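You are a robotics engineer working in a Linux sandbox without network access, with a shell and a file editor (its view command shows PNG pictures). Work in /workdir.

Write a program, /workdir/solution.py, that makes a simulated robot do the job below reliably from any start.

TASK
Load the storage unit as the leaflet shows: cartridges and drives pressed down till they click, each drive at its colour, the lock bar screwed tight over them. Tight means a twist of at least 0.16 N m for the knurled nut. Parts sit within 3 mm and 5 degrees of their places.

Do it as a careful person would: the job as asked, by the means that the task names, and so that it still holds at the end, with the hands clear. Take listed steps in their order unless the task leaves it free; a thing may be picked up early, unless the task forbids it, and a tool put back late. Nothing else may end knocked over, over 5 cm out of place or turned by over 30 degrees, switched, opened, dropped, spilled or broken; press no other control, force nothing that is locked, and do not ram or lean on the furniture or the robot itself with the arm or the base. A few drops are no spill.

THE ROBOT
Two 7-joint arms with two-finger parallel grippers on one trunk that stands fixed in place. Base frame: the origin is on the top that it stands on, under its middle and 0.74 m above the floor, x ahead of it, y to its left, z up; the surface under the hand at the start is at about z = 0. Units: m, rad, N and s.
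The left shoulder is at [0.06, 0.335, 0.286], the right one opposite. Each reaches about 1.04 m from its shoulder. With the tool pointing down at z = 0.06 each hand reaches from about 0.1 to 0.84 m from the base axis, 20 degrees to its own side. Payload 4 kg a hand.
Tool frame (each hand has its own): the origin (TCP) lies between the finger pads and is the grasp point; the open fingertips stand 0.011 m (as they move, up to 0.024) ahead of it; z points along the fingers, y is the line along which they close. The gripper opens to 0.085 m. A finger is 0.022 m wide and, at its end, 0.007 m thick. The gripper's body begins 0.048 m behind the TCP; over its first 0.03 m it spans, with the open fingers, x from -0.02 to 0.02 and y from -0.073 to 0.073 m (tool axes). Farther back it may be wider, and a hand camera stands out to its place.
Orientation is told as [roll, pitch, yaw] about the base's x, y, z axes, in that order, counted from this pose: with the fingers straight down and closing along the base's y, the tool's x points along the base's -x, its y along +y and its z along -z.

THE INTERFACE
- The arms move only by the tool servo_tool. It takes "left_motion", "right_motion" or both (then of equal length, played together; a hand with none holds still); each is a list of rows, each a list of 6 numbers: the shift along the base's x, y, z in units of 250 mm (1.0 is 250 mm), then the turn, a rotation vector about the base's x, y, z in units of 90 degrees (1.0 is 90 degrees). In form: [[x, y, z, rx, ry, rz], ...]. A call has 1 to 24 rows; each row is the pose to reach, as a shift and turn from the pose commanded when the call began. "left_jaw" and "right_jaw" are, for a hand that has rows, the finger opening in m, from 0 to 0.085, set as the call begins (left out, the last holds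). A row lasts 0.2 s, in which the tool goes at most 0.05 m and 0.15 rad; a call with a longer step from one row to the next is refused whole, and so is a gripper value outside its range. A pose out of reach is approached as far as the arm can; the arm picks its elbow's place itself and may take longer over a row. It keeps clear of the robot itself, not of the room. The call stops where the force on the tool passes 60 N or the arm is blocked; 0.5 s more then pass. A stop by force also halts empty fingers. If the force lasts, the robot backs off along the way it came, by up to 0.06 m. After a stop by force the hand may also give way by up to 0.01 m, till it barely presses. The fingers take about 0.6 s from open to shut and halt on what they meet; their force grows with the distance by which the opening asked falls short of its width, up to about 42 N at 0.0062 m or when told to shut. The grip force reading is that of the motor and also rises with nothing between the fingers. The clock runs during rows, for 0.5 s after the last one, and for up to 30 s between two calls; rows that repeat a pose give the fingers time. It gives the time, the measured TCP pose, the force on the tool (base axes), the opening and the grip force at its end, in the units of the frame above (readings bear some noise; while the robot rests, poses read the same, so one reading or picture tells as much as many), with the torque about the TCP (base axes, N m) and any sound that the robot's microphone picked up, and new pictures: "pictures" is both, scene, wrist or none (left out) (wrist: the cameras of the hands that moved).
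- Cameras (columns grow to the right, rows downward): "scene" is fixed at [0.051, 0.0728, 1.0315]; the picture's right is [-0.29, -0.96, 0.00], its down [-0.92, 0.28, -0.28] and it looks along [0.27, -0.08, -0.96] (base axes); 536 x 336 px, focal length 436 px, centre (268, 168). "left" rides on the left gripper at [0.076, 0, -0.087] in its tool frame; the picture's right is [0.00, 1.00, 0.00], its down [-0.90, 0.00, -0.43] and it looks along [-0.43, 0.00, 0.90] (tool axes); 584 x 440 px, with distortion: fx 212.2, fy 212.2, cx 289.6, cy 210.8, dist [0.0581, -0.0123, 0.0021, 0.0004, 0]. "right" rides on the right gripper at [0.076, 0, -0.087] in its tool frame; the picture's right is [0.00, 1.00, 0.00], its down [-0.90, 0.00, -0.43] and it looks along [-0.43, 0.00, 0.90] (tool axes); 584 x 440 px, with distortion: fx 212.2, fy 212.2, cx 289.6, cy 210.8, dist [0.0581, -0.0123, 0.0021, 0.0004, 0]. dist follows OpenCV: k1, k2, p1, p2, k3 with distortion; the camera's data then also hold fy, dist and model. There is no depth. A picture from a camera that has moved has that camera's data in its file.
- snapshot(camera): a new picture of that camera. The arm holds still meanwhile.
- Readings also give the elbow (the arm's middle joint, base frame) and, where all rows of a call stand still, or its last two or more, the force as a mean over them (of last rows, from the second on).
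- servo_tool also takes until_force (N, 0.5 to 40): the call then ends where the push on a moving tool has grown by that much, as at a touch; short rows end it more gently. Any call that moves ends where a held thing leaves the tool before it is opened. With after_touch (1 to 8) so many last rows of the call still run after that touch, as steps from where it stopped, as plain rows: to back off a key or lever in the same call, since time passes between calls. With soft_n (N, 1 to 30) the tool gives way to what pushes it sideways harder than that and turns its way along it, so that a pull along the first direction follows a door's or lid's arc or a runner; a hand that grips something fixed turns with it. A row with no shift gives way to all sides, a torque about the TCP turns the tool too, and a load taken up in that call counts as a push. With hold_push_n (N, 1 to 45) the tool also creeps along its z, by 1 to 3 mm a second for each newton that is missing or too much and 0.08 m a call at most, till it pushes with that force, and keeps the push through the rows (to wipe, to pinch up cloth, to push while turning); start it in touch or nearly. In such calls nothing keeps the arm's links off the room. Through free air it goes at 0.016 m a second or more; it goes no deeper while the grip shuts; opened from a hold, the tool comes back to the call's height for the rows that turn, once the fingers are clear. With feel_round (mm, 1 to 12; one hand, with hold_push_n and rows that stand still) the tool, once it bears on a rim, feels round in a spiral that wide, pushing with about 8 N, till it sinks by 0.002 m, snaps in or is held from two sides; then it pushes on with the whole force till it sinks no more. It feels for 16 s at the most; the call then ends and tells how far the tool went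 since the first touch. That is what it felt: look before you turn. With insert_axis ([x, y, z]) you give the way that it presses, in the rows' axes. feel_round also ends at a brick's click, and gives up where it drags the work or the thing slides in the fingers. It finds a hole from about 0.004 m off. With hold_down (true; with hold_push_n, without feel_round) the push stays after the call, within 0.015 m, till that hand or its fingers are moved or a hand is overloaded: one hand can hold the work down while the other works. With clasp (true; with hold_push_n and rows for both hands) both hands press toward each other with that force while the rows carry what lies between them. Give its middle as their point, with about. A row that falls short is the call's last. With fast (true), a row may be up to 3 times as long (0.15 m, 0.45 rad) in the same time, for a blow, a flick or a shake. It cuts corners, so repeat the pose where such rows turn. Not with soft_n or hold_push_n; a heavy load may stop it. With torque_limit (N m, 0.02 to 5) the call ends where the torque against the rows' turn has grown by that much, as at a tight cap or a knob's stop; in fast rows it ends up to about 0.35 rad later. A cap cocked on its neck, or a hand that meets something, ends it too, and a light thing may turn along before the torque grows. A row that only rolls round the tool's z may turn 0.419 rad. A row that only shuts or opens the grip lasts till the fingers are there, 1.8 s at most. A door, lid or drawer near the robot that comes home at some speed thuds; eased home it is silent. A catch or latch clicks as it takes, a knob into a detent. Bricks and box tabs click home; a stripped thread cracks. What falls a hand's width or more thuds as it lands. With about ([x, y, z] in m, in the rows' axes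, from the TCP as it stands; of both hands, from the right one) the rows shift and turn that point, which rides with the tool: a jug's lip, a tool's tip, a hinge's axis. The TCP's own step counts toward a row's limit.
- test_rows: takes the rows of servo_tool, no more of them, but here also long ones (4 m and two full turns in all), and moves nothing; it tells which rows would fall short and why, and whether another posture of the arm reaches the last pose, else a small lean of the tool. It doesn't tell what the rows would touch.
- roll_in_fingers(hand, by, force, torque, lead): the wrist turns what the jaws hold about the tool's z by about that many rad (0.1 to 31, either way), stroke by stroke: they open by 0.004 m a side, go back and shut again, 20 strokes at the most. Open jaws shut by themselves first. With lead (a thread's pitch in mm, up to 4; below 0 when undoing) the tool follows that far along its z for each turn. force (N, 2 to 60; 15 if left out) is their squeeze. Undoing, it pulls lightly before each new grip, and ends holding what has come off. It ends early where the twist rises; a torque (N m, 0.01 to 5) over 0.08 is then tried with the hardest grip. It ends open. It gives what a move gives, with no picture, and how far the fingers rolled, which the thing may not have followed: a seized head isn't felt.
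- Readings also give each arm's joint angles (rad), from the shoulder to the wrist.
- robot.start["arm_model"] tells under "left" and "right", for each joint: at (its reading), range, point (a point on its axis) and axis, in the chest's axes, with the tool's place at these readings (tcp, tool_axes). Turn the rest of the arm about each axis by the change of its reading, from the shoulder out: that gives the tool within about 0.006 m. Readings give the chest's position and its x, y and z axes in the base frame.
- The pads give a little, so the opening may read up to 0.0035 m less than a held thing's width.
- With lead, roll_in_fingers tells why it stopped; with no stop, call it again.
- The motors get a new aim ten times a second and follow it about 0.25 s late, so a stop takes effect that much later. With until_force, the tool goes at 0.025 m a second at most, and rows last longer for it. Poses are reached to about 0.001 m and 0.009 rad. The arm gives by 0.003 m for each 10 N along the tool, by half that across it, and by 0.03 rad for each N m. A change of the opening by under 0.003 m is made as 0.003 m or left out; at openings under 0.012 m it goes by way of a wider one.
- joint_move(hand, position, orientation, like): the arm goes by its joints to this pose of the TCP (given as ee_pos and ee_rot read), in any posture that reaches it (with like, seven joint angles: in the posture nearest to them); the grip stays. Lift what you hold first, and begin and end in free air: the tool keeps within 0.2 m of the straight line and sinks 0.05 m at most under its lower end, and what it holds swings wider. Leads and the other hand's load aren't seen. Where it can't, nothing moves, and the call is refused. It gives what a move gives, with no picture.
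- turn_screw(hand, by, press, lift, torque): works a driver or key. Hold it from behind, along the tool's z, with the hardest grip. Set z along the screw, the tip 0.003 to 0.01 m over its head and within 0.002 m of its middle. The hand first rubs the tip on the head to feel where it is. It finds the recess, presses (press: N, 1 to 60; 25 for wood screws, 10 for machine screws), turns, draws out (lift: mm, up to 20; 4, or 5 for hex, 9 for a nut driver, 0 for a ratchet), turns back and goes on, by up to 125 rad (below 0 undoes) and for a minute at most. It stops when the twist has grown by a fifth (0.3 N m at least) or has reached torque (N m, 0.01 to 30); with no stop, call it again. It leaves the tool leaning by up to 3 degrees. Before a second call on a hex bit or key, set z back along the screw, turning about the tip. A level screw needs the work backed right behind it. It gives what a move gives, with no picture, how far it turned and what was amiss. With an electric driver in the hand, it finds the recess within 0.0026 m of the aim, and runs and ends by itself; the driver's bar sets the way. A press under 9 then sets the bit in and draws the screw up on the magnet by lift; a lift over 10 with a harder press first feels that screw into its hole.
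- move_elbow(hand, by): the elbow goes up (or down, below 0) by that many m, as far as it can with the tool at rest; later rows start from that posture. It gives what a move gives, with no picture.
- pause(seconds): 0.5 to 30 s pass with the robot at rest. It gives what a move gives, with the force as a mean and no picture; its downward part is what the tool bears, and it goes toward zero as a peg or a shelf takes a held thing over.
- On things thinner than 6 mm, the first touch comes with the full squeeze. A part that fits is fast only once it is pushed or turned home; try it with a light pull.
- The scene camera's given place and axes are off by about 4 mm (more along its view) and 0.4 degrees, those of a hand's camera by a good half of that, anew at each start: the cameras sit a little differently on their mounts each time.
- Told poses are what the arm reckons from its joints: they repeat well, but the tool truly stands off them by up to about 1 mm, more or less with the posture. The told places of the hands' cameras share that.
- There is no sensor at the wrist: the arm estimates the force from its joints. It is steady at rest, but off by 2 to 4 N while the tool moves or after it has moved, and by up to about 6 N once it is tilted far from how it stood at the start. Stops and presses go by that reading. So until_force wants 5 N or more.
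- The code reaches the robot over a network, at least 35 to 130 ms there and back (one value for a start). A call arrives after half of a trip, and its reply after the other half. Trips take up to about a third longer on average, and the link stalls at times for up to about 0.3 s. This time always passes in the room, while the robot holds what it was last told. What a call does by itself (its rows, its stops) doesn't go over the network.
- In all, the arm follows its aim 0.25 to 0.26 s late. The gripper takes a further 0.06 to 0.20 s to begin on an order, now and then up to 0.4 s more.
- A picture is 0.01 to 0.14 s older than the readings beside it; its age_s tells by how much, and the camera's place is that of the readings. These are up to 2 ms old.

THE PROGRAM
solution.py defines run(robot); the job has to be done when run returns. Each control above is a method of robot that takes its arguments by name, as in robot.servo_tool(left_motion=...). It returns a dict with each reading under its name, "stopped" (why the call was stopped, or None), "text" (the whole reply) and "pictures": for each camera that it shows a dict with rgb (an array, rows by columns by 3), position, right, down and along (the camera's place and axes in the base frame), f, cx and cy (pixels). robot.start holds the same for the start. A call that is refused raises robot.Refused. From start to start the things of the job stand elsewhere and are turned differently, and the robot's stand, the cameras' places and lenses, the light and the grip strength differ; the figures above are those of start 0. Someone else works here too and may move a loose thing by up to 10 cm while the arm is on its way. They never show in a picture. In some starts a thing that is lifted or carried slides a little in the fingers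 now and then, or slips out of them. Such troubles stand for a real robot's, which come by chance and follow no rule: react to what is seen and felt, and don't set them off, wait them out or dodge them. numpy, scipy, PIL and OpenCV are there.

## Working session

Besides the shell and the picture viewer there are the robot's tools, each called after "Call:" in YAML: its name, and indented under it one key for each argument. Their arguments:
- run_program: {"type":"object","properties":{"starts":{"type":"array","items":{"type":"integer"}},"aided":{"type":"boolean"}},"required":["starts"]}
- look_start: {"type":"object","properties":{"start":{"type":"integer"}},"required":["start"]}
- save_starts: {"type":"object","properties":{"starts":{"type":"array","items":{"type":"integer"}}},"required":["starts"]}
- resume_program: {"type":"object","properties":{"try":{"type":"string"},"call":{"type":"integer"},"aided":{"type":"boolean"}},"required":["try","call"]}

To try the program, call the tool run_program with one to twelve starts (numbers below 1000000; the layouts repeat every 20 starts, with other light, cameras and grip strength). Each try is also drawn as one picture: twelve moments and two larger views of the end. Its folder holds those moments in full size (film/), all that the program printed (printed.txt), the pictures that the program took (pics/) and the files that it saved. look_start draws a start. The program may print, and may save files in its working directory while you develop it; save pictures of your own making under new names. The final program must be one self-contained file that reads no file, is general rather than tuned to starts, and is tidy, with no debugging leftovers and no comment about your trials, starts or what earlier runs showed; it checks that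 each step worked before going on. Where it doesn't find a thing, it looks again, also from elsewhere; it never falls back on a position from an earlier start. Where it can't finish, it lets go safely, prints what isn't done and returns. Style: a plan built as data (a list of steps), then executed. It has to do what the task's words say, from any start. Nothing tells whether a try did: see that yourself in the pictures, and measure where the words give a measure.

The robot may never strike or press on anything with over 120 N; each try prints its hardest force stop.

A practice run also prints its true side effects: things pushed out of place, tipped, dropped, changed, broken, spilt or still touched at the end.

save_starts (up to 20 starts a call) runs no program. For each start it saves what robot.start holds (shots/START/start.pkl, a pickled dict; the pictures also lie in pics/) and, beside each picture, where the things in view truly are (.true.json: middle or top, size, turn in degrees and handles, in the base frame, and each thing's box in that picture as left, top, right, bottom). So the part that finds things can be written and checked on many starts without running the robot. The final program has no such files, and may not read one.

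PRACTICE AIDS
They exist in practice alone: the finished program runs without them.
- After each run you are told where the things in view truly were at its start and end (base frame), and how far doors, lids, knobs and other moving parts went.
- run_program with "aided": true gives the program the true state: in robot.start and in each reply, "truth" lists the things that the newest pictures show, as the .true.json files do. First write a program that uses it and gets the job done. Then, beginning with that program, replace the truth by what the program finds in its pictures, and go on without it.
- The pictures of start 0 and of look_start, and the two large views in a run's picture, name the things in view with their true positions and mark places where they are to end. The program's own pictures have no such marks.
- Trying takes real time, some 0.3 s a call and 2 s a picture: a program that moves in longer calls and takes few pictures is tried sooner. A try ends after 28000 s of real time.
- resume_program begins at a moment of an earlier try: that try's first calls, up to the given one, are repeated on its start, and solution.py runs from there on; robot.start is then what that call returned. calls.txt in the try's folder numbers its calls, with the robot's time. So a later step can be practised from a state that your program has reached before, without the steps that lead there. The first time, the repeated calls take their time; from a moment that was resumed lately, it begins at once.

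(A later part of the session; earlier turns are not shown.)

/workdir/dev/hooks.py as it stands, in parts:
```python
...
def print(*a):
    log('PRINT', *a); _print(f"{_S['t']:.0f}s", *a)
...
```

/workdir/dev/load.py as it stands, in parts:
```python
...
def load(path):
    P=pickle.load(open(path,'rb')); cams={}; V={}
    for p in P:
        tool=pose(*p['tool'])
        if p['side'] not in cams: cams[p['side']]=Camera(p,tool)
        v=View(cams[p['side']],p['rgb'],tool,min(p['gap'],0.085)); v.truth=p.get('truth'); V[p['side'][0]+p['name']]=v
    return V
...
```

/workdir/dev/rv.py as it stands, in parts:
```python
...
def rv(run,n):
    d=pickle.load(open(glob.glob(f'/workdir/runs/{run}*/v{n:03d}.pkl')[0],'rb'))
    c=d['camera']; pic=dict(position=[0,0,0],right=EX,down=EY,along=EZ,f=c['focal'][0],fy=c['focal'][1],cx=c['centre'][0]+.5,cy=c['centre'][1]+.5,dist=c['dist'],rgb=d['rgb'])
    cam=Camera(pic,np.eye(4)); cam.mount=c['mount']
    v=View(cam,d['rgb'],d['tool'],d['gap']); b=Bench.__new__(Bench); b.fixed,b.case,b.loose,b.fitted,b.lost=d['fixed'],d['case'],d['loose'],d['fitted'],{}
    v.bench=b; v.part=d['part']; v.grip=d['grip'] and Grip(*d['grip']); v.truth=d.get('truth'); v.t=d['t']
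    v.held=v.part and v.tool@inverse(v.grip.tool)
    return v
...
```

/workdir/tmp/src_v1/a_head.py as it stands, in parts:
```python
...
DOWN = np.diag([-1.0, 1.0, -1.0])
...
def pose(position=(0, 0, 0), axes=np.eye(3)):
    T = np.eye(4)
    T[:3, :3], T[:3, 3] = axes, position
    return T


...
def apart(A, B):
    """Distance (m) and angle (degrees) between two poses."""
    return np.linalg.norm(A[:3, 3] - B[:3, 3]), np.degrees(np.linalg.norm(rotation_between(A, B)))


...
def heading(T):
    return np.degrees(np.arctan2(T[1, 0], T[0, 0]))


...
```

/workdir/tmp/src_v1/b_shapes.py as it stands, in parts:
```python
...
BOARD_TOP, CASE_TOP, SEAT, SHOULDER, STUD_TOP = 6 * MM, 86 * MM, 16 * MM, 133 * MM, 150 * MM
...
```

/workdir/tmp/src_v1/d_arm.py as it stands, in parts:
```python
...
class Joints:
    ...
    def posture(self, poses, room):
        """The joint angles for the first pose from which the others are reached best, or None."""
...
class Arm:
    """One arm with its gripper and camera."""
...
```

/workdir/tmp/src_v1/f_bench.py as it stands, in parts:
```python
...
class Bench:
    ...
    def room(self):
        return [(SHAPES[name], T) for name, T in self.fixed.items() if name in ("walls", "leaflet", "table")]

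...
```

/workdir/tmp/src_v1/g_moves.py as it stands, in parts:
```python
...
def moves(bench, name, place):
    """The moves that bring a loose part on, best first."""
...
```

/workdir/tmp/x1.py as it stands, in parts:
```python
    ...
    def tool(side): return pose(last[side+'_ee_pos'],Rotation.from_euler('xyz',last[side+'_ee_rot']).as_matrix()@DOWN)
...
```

```bash
cd /workdir && cat src/h_work.py dev/hooks.py dev/rv.py dev/load.py
```

```text
# ---------------------------------------------------------------- the work

Step = namedtuple("Step", "part place joint")
Joint = namedtuple("Joint", "entry inside fasten")      # heights of the part's foot where it meets the case, and once it is in
TOUCH, ENTER, PRESS = 8, 13, 30     # N
TWIST = 0.3                         # N m
IN_HAND = np.array([6 * MM, 0.1 * MM, 6 * MM, 0.002, 0.15, 0.002])
ATTEMPTS = 6


class Hands:
    """Takes, carries, fits and fastens the parts."""

    def __init__(self, bench):
        self.bench = bench
        self.arm = None     # the arm at work
        self.part = None    # what it holds
        self.grip = None

    @property
    def held(self):
        return self.arm.tool @ inverse(self.grip.tool)

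    def holding(self):
        """Tells whether the fingers still hold their part; if not, it is noted as missing."""
        if self.part and self.arm.gap < self.grip.width - 6 * MM:
            self.bench.lost[self.part] = self.arm.tool[:3, 3]
            self.part = None
        return self.part is not None

    def check_hold(self):
        if not self.holding():
            raise Trouble("it slipped out of the fingers")

    def carry(self, tool, step=0.03):
        self.arm.go(tool, step)
        self.check_hold()

    def approach(self, step):
        """Chooses a move and brings the hand over the part, till fresh pictures bear the move out."""
        bench, name, shape = self.bench, step.part, SHAPES[step.part]
        for _ in range(4):
            if name not in bench.loose:
                bench.look_for(name)
            move = next((m for m in moves(bench, name, step.place) if bench.enter(m.arm, m.poses)), None)
            if move is None:
                bench.lost[name] = bench.middle(name)
                del bench.loose[name]
                raise Trouble("there is no way to take it as it lies")
            arm, grip, planned = move.arm, move.grip, bench.loose[name]
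            log('move', name, arm.side, 'direct' if move.direct else ('via', move.goal[:3, 3], lean(move.goal)), grip.kind, grip.merit, grip.opening, grip.tool[:3, 3] * 1e3, 'lift', move.poses[2][2, 3])
            views = [arm.look(jaw=FULL_OPENING)]
            arm.go(self.hover(name, grip))
            views.append(arm.look())
            bench.refresh(views, bench.near(bench.middle(name)))
            if name in bench.loose and not differ(shape, bench.loose[name], planned, 8 * MM, 10):
                bench.loose[name] = shape.like(bench.loose[name], planned)
                hand = gripper_points(grip.opening, grip.width)
                if clearance(hand, bench.loose[name] @ grip.tool, bench.things(name))[0] > LEAST_ROOM / 2:
                    return move
        raise Trouble("the pictures of it don't agree")

    def hover(self, name, grip):
        """The pose over a grip in which the open hand is well above the part and its neighbours."""
        tool = self.bench.loose[name] @ grip.tool
        poses = [shifted(tool, lift * EZ) for lift in np.arange(0.03, 0.3, 0.01)]
        room = clearance(gripper_points(FULL_OPENING, grip.width), poses, self.bench.things(), 0.015)
        top = apply(self.bench.loose[name], SHAPES[name].corners())[:, 2].max()
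        return next((T for T, r in zip(poses, room) if r > 0.012 and T[2, 3] > top + 0.04), poses[-1])

    def take(self, name, arm, grip):
        tool = self.bench.loose[name] @ grip.tool
        arm.settle(raised(tool, arm.tool[2, 3]), jaw=grip.opening)
        met = arm.touch(tool, TOUCH)
        log('reach', met, (arm.tool[:3, 3] - tool[:3, 3]) * 1e3)
        if met and apart(arm.tool, tool)[0] > 2 * MM:
            raise Trouble("the fingers met something")
        arm.jaw(grip.width - 10 * MM)
        log('gap', arm.gap * 1e3, grip.width * 1e3)
        if not -5 * MM < arm.gap - grip.width < 3 * MM:
            arm.jaw(grip.opening)
            raise Trouble("the fingers didn't close on it")
        self.arm, self.part, self.grip = arm, name, grip
        del self.bench.loose[name]

    def bring_over(self, goal):
        poses = route(SHAPES[self.part], self.grip, self.arm.tool, goal @ self.grip.tool, self.bench.things())
        if poses is None:
            raise Trouble("its way is barred")
        self.carry(shifted(self.arm.tool, 0.02 * EZ), 0.01)
        self.carry(poses[1])
        self.carry(poses[2])

    def measure_hold(self, view):
        """Fits the held part to a picture, since it may have turned or slid in the fingers."""
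        shape, things, axes = SHAPES[self.part], self.bench.things(), self.arm.tool[:3, :3]
        best = fit([view], shape, self.held, things, IN_HAND, axes)
        if best[1] < 0.7:
            slides = itertools.product((-8, 0, 8), (-7, 0, 7, 14), (-0.4, -0.2, 0, 0.2, 0.4))
            pad = apply(self.arm.tool, 8 * MM * EZ)
            starts = [twisted(self.held, np.r_[axes @ (x * MM, 0, z * MM), pitch * axes[:, 1]], pad) for x, z, pitch in slides]
            slid = max((fit([view], shape, T, things, IN_HAND, axes) for T in starts), key=lambda f: f[1])
            best = slid if slid[1] > best[1] + 0.1 else best
        log('hold', self.part, (inverse(self.arm.tool) @ best[0] - inverse(self.grip.tool))[:3, 3] * 1e3, np.degrees(axes.T @ rotation_between(self.held, best[0])), best[1])
        if best[1] > 0.4:
            self.grip = self.grip._replace(tool=inverse(best[0]) @ self.arm.tool)

    def release(self):
        """Opens the fingers and lifts them off the part. Gives where the part was let go."""
        self.part, at = None, self.held
        self.arm.jaw(self.grip.opening)
        self.arm.go(shifted(self.arm.tool, 0.03 * EZ), 0.01)
        return at

    def set_down(self, goal):
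        name = self.part
        self.bring_over(goal)
        self.measure_hold(self.arm.look())
        self.carry(raised(goal @ self.grip.tool, self.arm.tool[2, 3]))
        self.carry(shifted(goal @ self.grip.tool, 0.015 * EZ))
        self.arm.touch(shifted(goal @ self.grip.tool, -0.01 * EZ), TOUCH - 2)
        self.check_hold()
        log('set down', (self.held[:3, 3] - goal[:3, 3]) * 1e3)
        self.release()
        self.bench.loose[name] = goal

    def aim(self, step, place):
        """Holds the part just over its place, by pictures that show both the part and the case."""
        bench, arm = self.bench, self.arm
        for looks in range(5):
            view = arm.look()
            self.measure_hold(view)
            bench.loose[self.part] = self.held
            try:
                bench.track_case([view])
            finally:
                del bench.loose[self.part]
            target = raised(bench.case @ place, step.joint.entry + 8 * MM) @ self.grip.tool
            inside = raised(bench.case @ place, step.joint.inside) @ self.grip.tool
            if lean(inside) < 180 - MOST_LEAN or clearance(gripper_points(self.grip.opening, self.grip.width), inside, bench.things())[0] < 0:
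                raise Trouble("it has turned too far in the fingers")
            distance, degrees = apart(arm.tool, target)
            log('aim', distance * 1e3, degrees)
            if distance > 5 * MM:
                self.carry(raised(target, arm.tool[2, 3]))
            arm.settle(target)
            self.check_hold()
            if looks and distance < 1.5 * MM and degrees < 1.5:
                return

    def insert(self, step, goal):
        bench, arm = self.bench, self.arm
        place = inverse(bench.case) @ goal
        self.bring_over(goal)
        for _ in range(3):
            self.aim(step, place)
            over, bottom = arm.tool, shifted(bench.case @ place, -3 * MM * EZ) @ self.grip.tool
            arm.sounds = ''
            arm.touch(bottom, ENTER)
            log('lowered', (inverse(bench.case) @ self.held)[:3, 3] * 1e3, arm.sounds)
            if self.holding() and (inverse(bench.case) @ self.held)[2, 3] > step.joint.inside:
                arm.servo([arm.tool] * 3, hold_push_n=10, feel_round=3, insert_axis=[0, 0, -1])
                arm.touch(pose(np.r_[arm.tool[:2, 3], bottom[2, 3]], arm.tool[:3, :3]), TOUCH)
                log('felt', (inverse(bench.case) @ self.held)[:3, 3] * 1e3, arm.sounds)
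            self.check_hold()
            if (inverse(bench.case) @ self.held)[2, 3] < step.joint.inside:
                bench.fitted[step.part] = inverse(bench.case) @ self.release()
                return
            self.carry(raised(arm.tool, over[2, 3]), 0.01)
        raise Trouble("it doesn't go in")

    def place(self, step):
        """Brings a loose part into its place, by way of a free spot if it can't be taken straight."""
        for _ in range(4):
            move = self.approach(step)
            self.take(step.part, move.arm, move.grip)
            if move.direct:
                return self.insert(step, move.goal)
            self.set_down(move.goal)
        raise Trouble("it doesn't stay upright")

    def stand_over(self, step, arms):
        """Brings a hand over a fitted part and checks that it is there. Gives the arm and the part's height."""
        bench, top = self.bench, step.place[:3, 3] + SHAPES[step.part].high[2] * EZ
        for arm in arms:
            work = bench.case @ tool_down(top, arm.sign * 90)
            if bench.enter(arm, [raised(work), work]):
                arm.go(shifted(work, 0.06 * EZ), jaw=FULL_OPENING)
                return arm, self.height(step, arm)
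        raise Trouble("no hand reaches its place")

    def height(self, step, arm):
        view = arm.look()
        self.bench.track_case([view])
        height = self.bench.height_in_place(step.part, step.place, [view])
        if height is None:
            raise Trouble("it isn't to be seen in its place")
        return height

    def press(self, step):
        """Presses a cartridge or drive down with the shut fingertips till it clicks."""
        bench = self.bench
        arm, height = self.stand_over(step, bench.nearest_arms(self.arm.tool[:3, 3]))
        top = step.place[:3, 3] + (SHAPES[step.part].high[2] + fingertip(0)) * EZ
        home = bench.case @ tool_down(top, arm.sign * 90)
        arm.jaw(0)
        arm.settle(shifted(home, (height + 6 * MM) * EZ))
        arm.sounds = ""
        pressed = arm.touch(shifted(home, -0.025 * EZ), PRESS)
        short, clicked = arm.tool[2, 3] - home[2, 3], "snap" in arm.sounds
        log('pressed', pressed, short * 1e3, arm.sounds)
        arm.go(shifted(arm.tool, 0.04 * EZ))
        if short > 3 * MM or not (clicked or pressed):
            raise Trouble("it hasn't clicked home")

    def lay(self, step):
        """The bar needs no fastening of its own; it only has to lie on the posts' shoulders."""
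        if abs(self.stand_over(step, self.bench.arms)[1]) > 2.5 * MM:
            raise Trouble("it doesn't lie on the posts' shoulders")

    def screw(self, step):
        """Rolls a nut down its stud till the twist is reached twice in a row."""
        bench, width = self.bench, 2 * SHAPES[step.part].high[0]
        arm, height = self.stand_over(step, bench.arms)
        tips = step.place[:3, 3] + (height + 3 * MM + fingertip(width)) * EZ
        work = bench.case @ tool_down(tips, arm.sign * 90)
        arm.settle(shifted(work, 0.018 * EZ), jaw=width + 12 * MM)
        if arm.touch(work, TOUCH):
            raise Trouble("the fingers met something")
        rolled, stops = 0, 0
        while stops < 2 and rolled < 2 * np.pi * (height / MM + 2) / THREAD_PITCH:
            reply = arm.call(arm.robot.roll_in_fingers, hand=arm.side, by=15, torque=TWIST, lead=THREAD_PITCH)
            log('roll', reply.get("fingers rolled"), reply["stopped"], (arm.tool - work)[:3, 3] * 1e3, reply[arm.side + "_joint angles"], reply[arm.side + "_ft_torque"], arm.sounds)
            rolled += max(reply["fingers rolled"], 1)
            stops = stops + 1 if "rose to the torque" in reply["text"] else 0
        arm.go(shifted(arm.tool, 0.03 * EZ), 0.01)
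        if stops < 2 or self.stand_over(step, [arm])[1] > 2 * MM:
            raise Trouble("it isn't tight on the bar")

    def let_go(self):
        """Puts down whatever is held, on a free spot if it can, and lifts the hands."""
        bench = self.bench
        if self.holding():
            name, arm, shape = self.part, self.arm, SHAPES[self.part]
            resting = max(restings(shape, [self.grip]), key=lambda r: r[0], default=(0, 0, np.eye(4)))[2]
            for goal in set_downs(bench, arm, name, self.grip, resting, bench.free_spots(name, arm.tool[:3, 3])):
                poses = route(shape, self.grip, arm.tool, goal @ self.grip.tool, bench.things())
                if poses and arm.can_follow(poses):
                    with contextlib.suppress(Trouble):
                        self.set_down(goal)
                    break
        if self.holding():
            self.arm.touch(shifted(self.arm.tool, -self.arm.tool[2, 3] * EZ), TOUCH)
            bench.lost[self.part] = self.arm.tool[:3, 3]
            self.release()
        for arm in bench.arms:
            arm.rise()

    def take_stock(self, step):
        """Looks whether a part is in its place after all, or no longer."""
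        bench, views = self.bench, self.bench.regain_case()
        if step.part not in bench.loose:
            bench.fitted.pop(step.part, None)
            bench.lost.setdefault(step.part, apply(bench.case, step.place[:3, 3]))
            height = bench.height_in_place(step.part, step.place, views)
            if height is not None:
                bench.fitted[step.part] = shifted(step.place, height * EZ)

    def carry_out(self, step):
        """Does one step, looking again and trying again after each trouble. Tells whether it is done."""
        for attempt in range(ATTEMPTS):
            try:
                if attempt:
                    self.let_go()
                    self.take_stock(step)
                if step.part not in self.bench.fitted:
                    self.place(step)
                step.joint.fasten(self, step)
                self.bench.fitted[step.part] = step.place
                return True
            except Trouble as trouble:
                print(f"{step.part}: {trouble}")
        return False


PLUGGED = Joint(CASE_TOP, CASE_TOP - 0.04, Hands.press)
LAID = Joint(STUD_TOP, SHOULDER + 4 * MM, Hands.lay)
SCREWED = Joint(STUD_TOP, STUD_TOP - 1 * MM, Hands.screw)


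def make_plan(bay_colours):
    """The leaflet's steps in their order, with each part's place in the case's frame."""
    plugs = [*CARTRIDGE_BAYS.items(), *zip(bay_colours, DRIVE_BAYS)]
    return [*(Step(name, pose((0, y * MM, SEAT)), PLUGGED) for name, y in plugs),
            Step("bar", pose((0, 0, SHOULDER)), LAID),
            *(Step(f"nut {i}", pose((0, y * MM, SHOULDER + BAR_HEIGHT)), SCREWED) for i, y in enumerate(POSTS, 1))]


def survey(bench):
    """Finds everything on the table. Gives the colours of the drive bays, or None."""
    for _ in range(3):
        try:
            views = bench.survey_case()
            colours = bench.bay_colours()
            bench.survey_parts(views)
            return colours
        except Trouble as trouble:
            print(f"survey: {trouble}")
    return None


def run(robot):
    warnings.filterwarnings("ignore", "Gimbal lock")
    bench = Bench(robot)
    hands = Hands(bench)
    colours = survey(bench)
    if colours is None:
        return print("Not done: nothing is loaded, since the case can't be made out.")
    plan = make_plan(colours)
    done = list(itertools.takewhile(hands.carry_out, plan))
    hands.let_go()
    views = bench.regain_case()
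    heights = [bench.height_in_place(step.part, step.place, views) for step in done]
    missing = [step.part for step, height in itertools.zip_longest(plan, heights) if height is None or abs(height) > 3 * MM]
    for arm in bench.arms:
        arm.park(bench.room())
    print("Not done: " + ", ".join(missing) if missing else "Done: every part is in its place, latched and screwed tight.")
import pickle, time, os
_S = {'t': 0, 'n': 0, 'bench': None, 'calls': 0, 'c0': time.process_time()}
def _fmt(v):
    if isinstance(v, (float, np.floating)): return f'{v:.3f}' if abs(v) < 1 else f'{v:.1f}'
    if isinstance(v, (np.ndarray, list, tuple)): return '[' + ' '.join(_fmt(x) for x in v) + ']'
    return str(v)
_F = open('log.txt', 'w')
def log(*a):
    _F.write(f"{_S['t']:.0f}s c{_S['calls']} p{_S['n']} " + ' '.join(_fmt(x) for x in a) + '\n'); _F.flush()
_print = print
def print(*a):
    log('PRINT', *a); _print(f"{_S['t']:.0f}s", *a)
_note = Arm.note
def note(self, reply):
    _S['t'] = reply['t']; _S['calls'] += 1
    st = reply.get('stopped'); _S['truth'] = reply.get('truth')
    if st and 'as much as was asked' not in str(st) and 'rose to the torque' not in str(st): log('STOP', st)
    for k in reply:
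        if 'reach' in k: log('SHORT', k, reply[k])
    if reply.get('heard') and reply['heard'] != 'snap': log('HEARD', reply['heard'])
    return _note(self, reply)
Arm.note = note
_init = Bench.__init__
def init(self, robot):
    _init(self, robot); _S['bench'] = self
Bench.__init__ = init
_hinit = Hands.__init__
def hinit(self, bench):
    _hinit(self, bench); _S['hands'] = self
Hands.__init__ = hinit
_look = Arm.look
def look(self, *a, **k):
    v = _look(self, *a, **k); b = _S['bench']; h = _S['hands']; _S['n'] += 1
    pickle.dump(dict(side=self.side, rgb=v.rgb.astype(np.uint8), tool=v.tool, gap=v.opening, camera={k: x for k, x in vars(self.camera).items() if k != 'rays'},
                     fixed=b.fixed, case=b.case, loose=b.loose, fitted=b.fitted, part=h.part, grip=h.grip and tuple(h.grip), t=_S['t'], truth=_S['truth']), open(f"v{_S['n']:03d}.pkl", 'wb'))
    return v
Arm.look = look
_cf = Arm.can_follow
def can_follow(self, poses):
    r = self.robot.test_rows(**self.rows(poses)); ok = self.side + " hand would fall short" not in r
    if not ok: log('TEST', r['text'])
    return ok
Arm.can_follow = can_follow
_run = run
def run(robot):
    try: _run(robot)
    finally: log('cpu', time.process_time() - _S['c0'])
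def log(*a): pass
exec(open('/workdir/dev/load.py').read())
def rv(run,n):
    d=pickle.load(open(glob.glob(f'/workdir/runs/{run}*/v{n:03d}.pkl')[0],'rb'))
    c=d['camera']; pic=dict(position=[0,0,0],right=EX,down=EY,along=EZ,f=c['focal'][0],fy=c['focal'][1],cx=c['centre'][0]+.5,cy=c['centre'][1]+.5,dist=c['dist'],rgb=d['rgb'])
    cam=Camera(pic,np.eye(4)); cam.mount=c['mount']
    v=View(cam,d['rgb'],d['tool'],d['gap']); b=Bench.__new__(Bench); b.fixed,b.case,b.loose,b.fitted,b.lost=d['fixed'],d['case'],d['loose'],d['fitted'],{}
    v.bench=b; v.part=d['part']; v.grip=d['grip'] and Grip(*d['grip']); v.truth=d.get('truth'); v.t=d['t']
    v.held=v.part and v.tool@inverse(v.grip.tool)
    return v
def show(v,sc=2,gamma=0.75,crop=None,extra=None,only=False):
    th=v.bench.things(); items=[(SHAPES[v.part],v.held)] if v.part else []
    if extra is not None: items=extra
    im=overlay(v,items+([] if only else [t for t in th if len(t[0].edges)]),th+items,sc,gamma)[::-1,::-1]
    if crop: x0,y0,x1,y1=crop; im=im[y0*sc:y1*sc,x0*sc:x1*sc]
    return np.ascontiguousarray(im)
def sheet(ims,cols,path='/workdir/tmp/a.png'):
    h=max(i.shape[0] for i in ims); w=max(i.shape[1] for i in ims); ims=[np.pad(i,((0,h-i.shape[0]),(0,w-i.shape[1]),(0,0))) for i in ims]
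    ims+=[ims[0]*0]*(-len(ims)%cols); cv2.imwrite(path,np.vstack([np.hstack(ims[i:i+cols]) for i in range(0,len(ims),cols)]))
import pickle,glob,time,sys,os
for f in sorted(glob.glob('/workdir/src/[a-z]_*.py')): exec(compile(open(f).read(),f,'exec'))
np.set_printoptions(precision=3,suppress=True,linewidth=200)
def load(path):
    P=pickle.load(open(path,'rb')); cams={}; V={}
    for p in P:
        tool=pose(*p['tool'])
        if p['side'] not in cams: cams[p['side']]=Camera(p,tool)
        v=View(cams[p['side']],p['rgb'],tool,min(p['gap'],0.085)); v.truth=p.get('truth'); V[p['side'][0]+p['name']]=v
    return V
def truth(V):
    T={}
    for v in V.values():
        t=v.truth['things'] if isinstance(v.truth,dict) else v.truth
        for n in t: T[(n['name'],tuple(np.round(np.array(n['centre'])/0.02)) if 'nut' in n['name'] else 0)]=n
    return list(T.values())
def overlay(view,items,things=[],sc=2,gamma=0.8):
    im=cv2.resize((255*(np.clip(view.rgb[...,::-1],0,255)/255.)**gamma).astype(np.uint8),None,fx=sc,fy=sc,interpolation=cv2.INTER_CUBIC)
    for shape,T in items:
        pts,_=view.edge_points(shape,T,[t for t in things if t[0] is not shape])
        for a in view.project(pts): cv2.circle(im,tuple(((a+0.5)*sc-0.5).round().astype(int).tolist()),1,(255,0,255),-1)
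    return im[::-1,::-1]
def calibrated(s):
    V=load(f'runs/008_start{s}/P.pkl'); cal=pickle.load(open('tmp/cal.pkl','rb'))
    for h in 'rl': V[h+'A'].camera.mount=cal[s,h][0]
    case=cal[s,'r'][1]; board=pose(case[:3,3])
    things=[(SHAPES['table'],np.eye(4)),(SHAPES['trunk'],np.eye(4)),(SHAPES['board'],board),(SHAPES['nests'],board),(SHAPES['walls'],board),(SHAPES['leaflet'],board@LEAFLET_ON_BOARD),(SHAPES['case'],case)]
    return V,case,things
STARTS=(20,21,22,23,25,26,28,32,33,34,35,36)
def wire(view,things,sc=2,gamma=0.7,col=(255,0,255),im=None):
    if im is None: im=cv2.resize((255*(np.clip(view.rgb[...,::-1],0,255)/255.)**gamma).astype(np.uint8),None,fx=sc,fy=sc,interpolation=cv2.INTER_CUBIC)
    for shape,T in things:
        for low,high,_ in shape.solids:
            c=np.array(list(itertools.product(*zip(low,high))))
            for i,j in itertools.combinations(range(8),2):
                if (c[i]!=c[j]).sum()==1:
                    p=apply(T,np.linspace(c[i],c[j],20)); loc=apply(inverse(view.eye),p); p=p[(loc[:,2]>0.01)&(np.abs(loc[:,:2]).max(1)<1.7*loc[:,2])]
                    if len(p)>1: cv2.polylines(im,[((view.project(p)+0.5)*sc-0.5).round().astype(np.int32)],False,col,1)
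    return im
def topdown(view,z=0.0,x=(-0.1,1.0),y=(-1.0,1.0),res=0.0025):
    X,Y=np.meshgrid(np.arange(x[1],x[0],-res),np.arange(y[1],y[0],-res),indexing='ij')
    P=np.stack([X,Y,X*0+z],-1); loc=apply(inverse(view.eye),P); px=view.camera.project(loc)
    ok=(loc[...,2]>0.01)&(np.abs(loc[...,:2]).max(-1)<1.6*loc[...,2])&(px>0).all(-1)&(px<view.camera.size).all(-1)
    return (np.clip(view.sample(px),0,255)[...,::-1]*ok[...,None]).astype(np.uint8)
```

```bash
cd /workdir; ls runs | tail -20; cat tmp/t13.py; cat tmp/t3.py
```

```text
006_start9
007_start9
008_start20
008_start21
008_start22
008_start23
008_start25
008_start26
008_start28
008_start32
008_start33
008_start34
008_start35
008_start36
009_start9
010_start23
011_start20
011_start25
011_start28
011_start32
def log(*a): pass
exec(open('dev/load.py').read())
ref=pickle.load(open('tmp/ref.pkl','rb'))
class R: pass
for s in (map(int,sys.argv[1].split(',')) if len(sys.argv)>1 else STARTS):
    V,case,things=calibrated(s); r=R(); r.start=pickle.load(open(f'shots/{s-20}/start.pkl','rb'))
    b=Bench(r); b.case=case; board=pose(case[:3,3]*(1,1,0)); b.fixed.update(board=board, nests=board, walls=board, leaflet=board @ LEAFLET_ON_BOARD)
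    b.loose={n:T for (k,n),T in ref.items() if k==s}
    for step in make_plan(DRIVES):
        line=f'{s} {step.part}'
        for i in range(4):
            t0=time.time(); n=0; m=None
            for m_ in moves(b,step.part,step.place):
                n+=1
                if m_.arm.joints.posture(m_.poses,b.room()) is not None: m=m_; break
            if m is None: line+=f' NONE({n}) {time.time()-t0:.1f}s'; break
            T=b.loose[step.part]
            line+=f' | {m.arm.side[0]} n{n} {m.grip.kind} m{m.grip.merit:.2f} tilt{180-lean(T@m.grip.tool):.0f}/{180-lean(m.goal@m.grip.tool):.0f} yaw{heading(T@m.grip.tool@pose(axes=DOWN)):.0f}/{heading(m.goal@m.grip.tool@pose(axes=DOWN)):.0f} h{m.poses[2][2,3]:.2f} {time.time()-t0:.1f}s'
            if m.direct: break
            line+=f' to {((m.goal[:2,3]-case[:2,3])*1e3).round()} lean{lean(m.goal):.0f}'
            b.loose[step.part]=m.goal
        b.loose.pop(step.part); b.fitted[step.part]=step.place
        print(line,flush=True)
exec(open('dev/load.py').read())
ref=pickle.load(open('tmp/ref.pkl','rb'))
def spots_for(things,step=0.007):
    g=np.stack(np.meshgrid(np.arange(0.08,0.56,step),np.arange(-0.6,0.5,step),[0.0]),-1).reshape(-1,3)
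    g[:,2]=floor_under(g,things); return g[g[:,2]<0.16]
for s in (map(int,sys.argv[1].split(',')) if len(sys.argv)>1 else STARTS):
    V,case,things=calibrated(s); spots=spots_for(things); line=f'{s}'; t0=time.time(); found={}
    order=[(c,('lA','lF')) for c in DRIVES]+[('fan',('rA','rB','rE')),('power',('rA','rB','rE')),('bar',('rA','rB','rE')),('nut 1',('rC','lC','lF')),('nut 2',('rC','lC','lF'))]
    for name,keys in order:
        T=search([V[k] for k in keys],SHAPES[name],things+list(found.values()),spots)
        if T is None: line+=f' {name} NONE'
        else: found[name]=(SHAPES[name],T)
    for name,keys in order:
        if name not in found: continue
        sh,T=found.pop(name); r=refine([V[k] for k in keys],sh,T,things+list(found.values())); T=r.pose; found[name]=(sh,T)
        R=min((t for (k,n),t in ref.items() if k==s and n[:3]==name[:3]),key=lambda t:np.linalg.norm(apply(t,sh.middle)-apply(T,sh.middle)))
        line+=f' | {name[:3]} {np.linalg.norm(apply(R,sh.middle)-apply(T,sh.middle))*1e3:.1f} {apart(sh.like(T,R),R)[1]:.0f}d {r.support:.2f}{"" if r.flat else " L"}'
    print(line,f'{time.time()-t0:.0f}s',flush=True)
```

```bash
cd /workdir && grep -E "move|PRINT|STOP|SHORT|TEST|refused|HEARD|set down|felt|pressed|roll|cpu" runs/011_start20/log.txt | cut -c1-210; echo; grep -E "move|PRINT|STOP|SHORT|TEST|refused|HEARD|set down|felt|cpu" runs/011_start28/log.txt | cut -c1-210
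```

```text
183s c66 p15 move power right [via [0.456 -0.409 0.006] 0.000] [1 -45] 2.2 0.064 [0.000 13.9 31.9] lift 0.088
203s c81 p18 set down [-0.776 -0.647 0.093]
211s c85 p18 move power right direct [1 0] 2.2 0.070 [0.000 0.000 93.7] lift 0.240
250s c115 p23 pressed True 0.308 snap
256s c118 p23 move fan right [via [0.456 -0.409 0.006] 0.000] [5 -60] 1.5 0.041 [0.000 17.1 113.4] lift 0.149
278s c133 p26 set down [0.283 0.457 -1.2]
285s c137 p26 move fan right direct [1 0] 2.2 0.076 [0.000 0.000 92.2] lift 0.258
319s c162 p31 STOP stopped in row 3 (right hand): it sank and bears again, or is held from two sides; the commanded pose is now the measured one
320s c163 p31 felt [-0.199 91.3 30.9] 
342s c173 p32 pressed True -0.325 snap
346s c176 p32 move green left direct [0 0] 2.2 0.081 [0.000 0.000 90.9] lift 0.257
387s c208 p37 pressed True 0.465 snap
392s c211 p37 move red left direct [0 0] 2.3 0.085 [0.000 0.000 90.9] lift 0.257
443s c244 p42 pressed True 1.3 snap
455s c248 p42 move blue left direct [0 0] 2.3 0.085 [0.000 0.000 90.9] lift 0.257
503s c279 p47 pressed True 1.1 snap
514s c283 p47 move yellow left direct [0 0] 2.2 0.081 [0.000 0.000 90.9] lift 0.257
564s c315 p52 pressed True 1.2 snap
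574s c318 p52 move bar right direct [1 45] 1.7 0.036 [-0.000 -8.0 21.7] lift 0.205
620s c348 p57 move nut 1 left direct [10 0] 1.5 0.038 [0.000 0.000 33.0] lift 0.206
640s c354 p59 move nut 1 right direct [13 0] 1.7 0.038 [0.000 0.000 27.0] lift 0.200
736s c386 p64 roll 15.0 None [-0.251 -0.475 -2.9] [1.2 0.529 0.454 1.7 -0.258 1.0 -1.5] [0.140 -0.150 -0.020] 
798s c387 p64 roll 14.5 None [0.949 -0.575 -5.2] [1.5 0.698 1.1 1.7 -0.675 1.2 -3.1] [0.140 -0.150 0.040] 
850s c388 p64 roll 9.0 the twist at the wrist rose to the torque asked for [-0.251 -1.2 -6.3] [1.3 0.546 0.627 1.7 -0.372 1.0 -2.1] [0.120 0.340 -0.040] 
861s c389 p64 roll 0.017 the twist at the wrist rose to the torque asked for [-0.251 -1.1 -6.4] [1.3 0.550 0.634 1.7 -0.380 1.0 -2.1] [0.050 -0.040 0.010] 
878s c396 p65 move nut 2 right direct [13 0] 1.7 0.038 [0.000 0.000 27.0] lift 0.200
973s c425 p70 roll 15.0 None [-0.221 0.300 -1.7] [1.2 0.403 0.749 1.9 -0.330 0.942 -1.2] [0.020 0.110 -0.160] 
1036s c426 p70 roll 15.0 None [-0.521 -0.300 -4.0] [1.6 0.803 1.5 2.0 -0.848 1.3 -3.1] [-0.090 -0.180 -0.040] 
1088s c427 p70 roll 8.0 the twist at the wrist rose to the torque asked for [-0.121 0.100 -4.4] [1.3 0.421 0.805 1.9 -0.372 0.948 -1.5] [0.140 0.080 -0.130] 
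1099s c428 p70 roll 0.035 the twist at the wrist rose to the torque asked for [-0.221 0.200 -4.4] [1.3 0.417 0.808 1.9 -0.374 0.937 -1.5] [-0.040 0.000 0.000] 
1148s c447 p74 PRINT Done: every part is in its place, latched and screwed tight.
1148s c447 p74 cpu 63.9

204s c67 p15 move power right [via [0.385 -0.510 0.006] 0.000] [1 -60] 2.3 0.070 [0.000 17.0 79.8] lift 0.116
224s c82 p18 set down [0.452 -0.034 -0.789]
233s c86 p18 move power right direct [1 0] 2.2 0.070 [0.000 0.000 93.7] lift 0.240
278s c119 p23 move fan right [via [0.405 -0.458 0.019] 90.0] [1 -90] 2.3 0.076 [0.000 13.9 14.0] lift 0.143
298s c134 p26 set down [-0.061 -0.163 -0.147]
306s c138 p26 move fan right [via [0.425 -0.430 0.006] 0.000] [1 -60] 2.3 0.076 [0.000 11.5 59.1] lift 0.095
326s c153 p29 set down [-0.425 -0.076 -0.353]
335s c157 p29 move fan right direct [1 0] 2.2 0.076 [0.000 0.000 92.2] lift 0.258
380s c189 p34 move green right direct [1 0] 2.2 0.081 [0.000 0.000 90.9] lift 0.257
425s c222 p39 move red right direct [1 0] 2.3 0.085 [0.000 0.000 90.9] lift 0.257
460s c246 p44 STOP stopped in row 3 (right hand): it sank and bears again, or is held from two sides; the commanded pose is now the measured one
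461s c247 p44 felt [-0.557 11.1 17.0] 
478s c261 p45 move blue right direct [1 0] 2.3 0.085 [0.000 0.000 90.9] lift 0.257
515s c283 p49 STOP stopped in row 3 (right hand): it sank and bears again, or is held from two sides; the commanded pose is now the measured one
516s c284 p49 felt [-0.520 -13.9 16.9] 
533s c298 p50 move yellow right direct [1 0] 2.2 0.081 [0.000 0.000 90.9] lift 0.257
586s c333 p55 move bar right direct [1 45] 1.7 0.036 [-0.000 -8.0 21.7] lift 0.205
628s c362 p60 move nut 1 right direct [13 0] 1.7 0.038 [0.000 0.000 27.0] lift 0.200
639s c371 p62 PRINT nut 1: it slipped out of the fingers
639s c372 p62 STOP stopped in row 1 (right hand): the held thing left the tool; the commanded pose is now the measured one
639s c372 p62 PRINT nut 1: the right hand was stopped on its way
700s c398 p68 move nut 1 right direct [13 0] 1.7 0.038 [0.000 0.000 27.0] lift 0.200
800s c431 p73 PRINT nut 1: it isn't tight on the bar
993s c461 p78 move nut 2 right direct [12 0] 1.7 0.038 [-0.000 -4.0 27.7] lift 0.201
1266s c516 p87 PRINT Done: every part is in its place, latched and screwed tight.
1266s c516 p87 cpu 65.5
```

```bash
cd /workdir && awk '/move bar/{f=1} f' runs/011_start32/log.txt | cut -c1-330 | head -70; tail -5 runs/011_start32/printed.txt | cut -c1-400
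```

```text
618s c328 p54 move bar left direct [1 15] 1.8 0.036 [0.000 56.8 22.9] lift 0.206
622s c331 p56 refresh bar 2 [-0.757 -2.1 -0.000] 0.000 0.949 0.915 True
627s c335 p56 reach False [-0.398 -0.535 0.170]
628s c336 p56 gap 22.1 22.0
634s c339 p56 SHORT left hand out of reach, approached as far as the arm can row 15 (row 15: joint 6, 7 at its end (1 is at the shoulder); short by 0.003 m and 0.105 rad)
634s c339 p56 PRINT bar: the robot refused: row 1 steps farther than a row can; nothing moved
634s c339 p56 TEST left hand would fall short: row 2 (row 2: joint 6, 7 at its end (1 is at the shoulder); short by 0.021 m and 0.0 rad; another posture of the arm reaches the last pose)
643s c343 p56 SHORT left hand out of reach, approached as far as the arm can row 2 (row 2: joint 6, 7 at its end (1 is at the shoulder); short by 0.008 m and 0.0 rad)
643s c343 p56 PRINT bar: the left hand was stopped on its way
643s c344 p56 SHORT left hand out of reach, approached as far as the arm can row 1 (row 1: joint 6, 7 at its end (1 is at the shoulder); short by 0.02 m and 0.0 rad)
643s c344 p56 PRINT bar: the left hand was stopped on its way
644s c345 p56 SHORT left hand out of reach, approached as far as the arm can row 1 (row 1: joint 6, 7 at its end (1 is at the shoulder); short by 0.03 m and 0.0 rad)
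644s c345 p56 PRINT bar: the left hand was stopped on its way
645s c346 p56 SHORT left hand out of reach, approached as far as the arm can row 1 (row 1: joint 6, 7 at its end (1 is at the shoulder); short by 0.024 m and 0.0 rad)
645s c346 p56 PRINT bar: the left hand was stopped on its way
646s c347 p56 SHORT left hand out of reach, approached as far as the arm can row 1 (row 1: joint 6, 7 at its end (1 is at the shoulder); short by 0.021 m and 0.0 rad)
646s c347 p56 PRINT bar: the left hand was stopped on its way
646s c348 p56 SHORT left hand out of reach, approached as far as the arm can row 1 (row 1: joint 6, 7 at its end (1 is at the shoulder); short by 0.019 m and 0.0 rad)
646s c348 p56 cpu 61.0
    self.go(raised(self.tool))
    ~~~~~~~^^^^^^^^^^^^^^^^^^^
  File "solution.py", line 912, in go
    raise Trouble(f"the {self.side} hand was stopped on its way")
<run_path>.Trouble: the left hand was stopped on its way
```

```bash
cd /workdir && ls runs/011_start32 | grep -v pkl; sed -n 325,345p runs/011_start32/calls.txt | cut -c1-260; cat > tmp/t14.py <<'E'
exec(open('/workdir/dev/rv.py').read())
v=rv('011_start32',56); b=v.bench
class R: pass
r=R(); r.start=pickle.load(open('shots/12/start.pkl','rb'))
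b.arms=[Arm(r,'right'),Arm(r,'left')]
print(b.case[:3,3], b.loose['bar'][:3,3], heading(b.loose['bar']))
n=0
for m in moves(b,'bar',pose((0,0,SHOULDER))):
    q=m.arm.joints.posture(m.poses,b.room())
    print(m.arm.side,m.direct,m.grip.kind,m.grip.tool[:3,3]*1e3,round(m.grip.merit,2),'yaw',[round(heading(T@pose(axes=DOWN))) for T in (m.poses[1],m.poses[-2])],'turn',apart(m.poses[1],m.poses[-2])[1],None if q is None else q)
    n+=1
    if n>14: break
E
python3 tmp/t14.py
```

```text
calls.txt
film
film.png
log.txt
pics
printed.txt
solution.py
325 542.2 s joint_move
326 542.2 s test_rows
327 543.6 s servo_tool
328 545.0 s servo_tool
329 545.8 s servo_tool
330 547.3 s servo_tool
331 550.9 s servo_tool
332 551.9 s servo_tool
333 553.1 s servo_tool
334 554.7 s servo_tool
335 557.5 s servo_tool
336 558.3 s servo_tool
337 559.1 s servo_tool
338 560.5 s servo_tool
339 561.3 s servo_tool
340 562.1 s servo_tool
341 562.8 s servo_tool
342 563.7 s servo_tool
343 564.5 s servo_tool
344 565.2 s servo_tool
345 569.5 s servo_tool
[0.305 0.02  0.   ] [ 0.231 -0.2    0.015] -0.1644560332350326
right True (0, 30) [ -0.    -50.958  20.524] 1.71 yaw [90, -90] turn 179.9034056550948 None
left True (1, 15) [ 0.    56.767 22.93 ] 1.77 yaw [-90, 90] turn 179.90340565509482 [ 1.451  0.694  0.421  0.945 -0.147  1.783 -2.67 ]
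right True (0, 45) [ -0.   -45.97  20.03] 1.65 yaw [90, -90] turn 179.90340565509482 None
left True (1, 30) [ 0.    50.958 20.524] 1.71 yaw [-90, 90] turn 179.9034056550948 None
right True (0, 30) [ -0.    -50.958  20.524] 1.71 yaw [90, 90] turn 0.09659657598796356 [ 1.942 -0.011  1.016  2.03   0.313  1.552 -2.576]
right True (0, 45) [ -0.   -45.97  20.03] 1.65 yaw [90, 90] turn 0.09659657598041745 [ 1.858  0.304  1.023  1.982  0.269  1.584 -2.431]
left True (1, 15) [ 0.    56.767 22.93 ] 1.77 yaw [-90, -90] turn 0.09659657598796358 [ 1.451  0.694  0.421  0.945 -0.147  1.783 -2.67 ]
left True (1, 30) [ 0.    50.958 20.524] 1.71 yaw [-90, -90] turn 0.09659657598041745 None
right False (1, -15) [ -0.    -20.767  27.93 ] 1.47 yaw [-90, -90] turn 0.16445603323241853 [-0.228 -0.138 -0.91   1.989  0.097  1.403  0.876]
right False (1, -15) [ -0.    -20.767  27.93 ] 1.47 yaw [-90, -120] turn 29.83554396676498 [-0.228 -0.138 -0.91   1.989  0.097  1.403  0.876]
right False (1, -15) [ -0.    -20.767  27.93 ] 1.47 yaw [-90, -60] turn 30.16445603323505 [-0.228 -0.138 -0.91   1.989  0.097  1.403  0.876]
right False (1, -15) [ -0.    -20.767  27.93 ] 1.47 yaw [-90, -90] turn 0.16445603323241853 [-0.228 -0.138 -0.91   1.989  0.097  1.403  0.876]
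right False (1, -15) [ -0.    -20.767  27.93 ] 1.47 yaw [-90, -120] turn 29.83554396676498 [-0.228 -0.138 -0.91   1.989  0.097  1.403  0.876]
right False (1, -15) [ -0.    -20.767  27.93 ] 1.47 yaw [-90, -150] turn 59.83554396676495 [-0.228 -0.138 -0.91   1.989  0.097  1.403  0.876]
right False (1, -15) [ -0.    -20.767  27.93 ] 1.47 yaw [-90, -90] turn 0.16445603323241853 [-0.228 -0.138 -0.91   1.989  0.097  1.403  0.876]
```

```bash
cd /workdir; awk '/move blue/{f=1} f' runs/011_start25/log.txt | cut -c1-200 | head -75; grep -n -A8 "move nut 1" runs/011_start28/log.txt | cut -c1-200 | head -30
```

```text
525s c250 p42 move blue right direct [1 0] 2.3 0.085 [0.000 0.000 90.9] lift 0.257
529s c253 p44 refresh blue 2 [0.108 -0.025 -0.000] 0.000 0.801 0.843 True
529s c253 p44 refresh yellow 2 [-0.427 0.752 0.000] 0.000 0.861 0.853 True
529s c253 p44 refresh nut 2 2 [-0.544 -2.0 3.2] 12.7 0.962 0.962 False
536s c257 p44 reach False [0.114 -0.129 -0.359]
536s c258 p44 gap 74.0 73.2
539s c260 p44 STOP stopped in row 5 (right hand): the held thing left the tool; the commanded pose is now the measured one
539s c260 p44 PRINT blue: the right hand was stopped on its way
564s c272 p47 case [-0.082 -0.274 -0.244] -0.584 0.120 0.880
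564s c272 p47 in place blue [-0.000 0.112 8.8] 0.123 0.237
597s c285 p50 search blue None
630s c297 p53 search blue None
660s c309 p56 search blue None
697s c322 p59 search blue None
727s c334 p62 search blue None
783s c347 p65 search blue None
833s c360 p68 search blue None
863s c369 p70 search blue None
916s c382 p73 search blue None
916s c382 p73 PRINT blue: the blue can't be found
943s c394 p76 case [-0.086 -0.045 -0.028] -0.612 0.129 0.875
943s c394 p76 in place blue [-0.007 0.101 -2.8] 0.654 0.252
975s c407 p79 search blue None
1009s c419 p82 search blue [[0.300 0.057 0.066] 31.0]
1009s c419 p82 refresh yellow 3 [1.7 -0.256 -0.001] 0.000 0.836 0.802 True
1009s c419 p82 refresh blue 3 [0.001 0.011 0.025] 31.0 0.778 0.810 False
1028s c422 p82 move blue right direct [4 0] 1.5 0.057 [0.000 0.000 131.9] lift 0.297
1032s c425 p84 refresh yellow 2 [-1.2 -0.146 0.001] 0.000 0.887 0.864 True
1032s c425 p84 refresh nut 2 2 [-1.4 0.000 -2.0] 0.000 0.838 0.753 True
1032s c425 p84 refresh blue 2 [0.369 0.148 -0.434] 30.9 0.883 0.913 False
1037s c429 p84 reach False [0.373 -0.566 0.505]
1038s c430 p84 gap 44.0 43.2
1039s c431 p84 PRINT blue: the right hand was stopped on its way
1047s c435 p85 hold blue [-7.6 -0.165 3.4] [0.015 -3.5 0.031] 0.802
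1052s c438 p85 set down [-0.611 0.176 -0.450]
1077s c452 p88 case [-0.032 0.290 0.151] -0.462 0.249 0.864
1088s c454 p88 move blue right direct [0 0] 2.3 0.085 [0.000 0.000 90.9] lift 0.256
1091s c457 p90 refresh blue 2 [-1.3 0.284 -0.003] 0.000 0.829 0.788 True
1097s c461 p90 reach False [-0.126 0.017 0.342]
1098s c462 p90 gap 74.0 73.2
1106s c466 p91 hold blue [0.396 -0.016 1.1] [0.005 0.378 0.003] 0.753
1106s c466 p91 case [-0.044 -0.319 0.135] -0.327 0.238 0.960
1106s c466 p91 aim 69.8 0.639
1110s c471 p92 hold blue [-1.8 -0.056 -0.932] [0.024 -1.5 0.001] 0.819
1110s c471 p92 case [0.037 0.606 0.281] -0.046 0.131 0.985
1110s c471 p92 aim 1.3 0.948
1114s c475 p92 lowered [-0.365 -10.8 86.2] 
1123s c476 p92 STOP stopped in row 3 (right hand): it sank and bears again, or is held from two sides; the commanded pose is now the measured one
1124s c477 p92 felt [0.292 -14.2 17.6] 
1132s c483 p93 case [-0.010 -0.244 -0.020] -0.065 0.183 0.920
1132s c483 p93 in place blue [0.077 0.001 1.5] 0.128 0.736
1138s c488 p93 pressed True 0.885 snap
1143s c491 p93 move yellow right direct [1 0] 2.2 0.081 [0.000 0.000 90.9] lift 0.257
1147s c494 p95 refresh yellow 2 [0.766 0.365 -0.001] 0.000 0.889 0.919 True
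1154s c498 p95 reach False [-0.419 -0.032 -0.059]
1155s c499 p95 gap 74.0 73.2
1162s c503 p96 hold yellow [-0.175 0.115 0.575] [-0.061 0.259 -0.003] 0.751
1162s c503 p96 case [-0.024 -0.157 -0.093] -0.158 0.207 0.875
1162s c503 p96 aim 71.0 0.559
1166s c508 p97 hold yellow [-2.3 0.108 -0.605] [-0.094 -1.6 -0.008] 0.742
1166s c508 p97 case [-0.308 0.076 0.007] -0.151 0.147 0.835
1166s c508 p97 aim 1.2 2.0
1169s c512 p98 hold yellow [0.499 0.096 0.110] [-0.074 0.332 -0.013] 0.773
1169s c512 p98 case [0.229 0.106 -0.012] -0.163 0.173 0.957
1169s c512 p98 aim 0.765 0.352
1173s c516 p98 lowered [-0.472 -36.0 85.9] 
1185s c517 p98 STOP stopped in row 3 (right hand): it sank and bears again, or is held from two sides; the commanded pose is now the measured one
1186s c518 p98 felt [-0.140 -37.7 17.4] 
1194s c524 p99 case [-0.068 -0.247 -0.053] -0.216 0.231 0.955
1194s c524 p99 in place yellow [0.144 -0.040 0.912] 0.156 0.873
1199s c529 p99 pressed True 0.935 snap
1210s c532 p99 move bar right direct [1 45] 1.7 0.036 [-0.000 -8.0 21.7] lift 0.204
1214s c535 p101 refresh bar 2 [0.455 -0.137 0.000] 0.000 0.903 0.904 True
1214s c535 p101 refresh nut 1 2 [-0.454 -0.312 -0.000] 0.000 0.969 0.951 True
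1219s c539 p101 reach False [-0.398 0.103 0.003]
159:628s c362 p60 move nut 1 right direct [13 0] 1.7 0.038 [0.000 0.000 27.0] lift 0.200
160-631s c365 p62 refresh nut 1 2 [0.370 0.344 0.000] 0.000 0.966 0.987 True
161-637s c369 p62 reach False [0.355 -0.707 -0.094]
162-638s c370 p62 gap 23.6 23.6
163-639s c371 p62 PRINT nut 1: it slipped out of the fingers
164-639s c372 p62 STOP stopped in row 1 (right hand): the held thing left the tool; the commanded pose is now the measured one
165-639s c372 p62 PRINT nut 1: the right hand was stopped on its way
166-667s c384 p65 case [0.018 -0.095 -0.025] -0.088 -0.043 0.860
167-667s c384 p65 in place nut 1 [-0.048 -0.005 8.9] 0.009 0.185
--
170:700s c398 p68 move nut 1 right direct [13 0] 1.7 0.038 [0.000 0.000 27.0] lift 0.200
171-704s c401 p70 refresh nut 1 2 [0.348 0.062 -0.000] 0.000 0.986 0.987 True
172-709s c405 p70 reach False [-1.0 -0.512 -0.994]
173-710s c406 p70 gap 23.1 23.6
174-716s c410 p71 hold nut 1 [0.630 0.037 -0.547] [0.002 -1.3 0.000] 0.770
175-716s c410 p71 case [0.015 0.002 -0.012] -0.099 -0.058 1.0
176-716s c410 p71 aim 15.0 1.4
177-720s c415 p72 hold nut 1 [0.673 0.025 -0.708] [0.001 0.996 -0.000] 0.705
178-720s c415 p72 case [-0.224 -0.291 -0.047] -0.146 -0.029 0.974
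```

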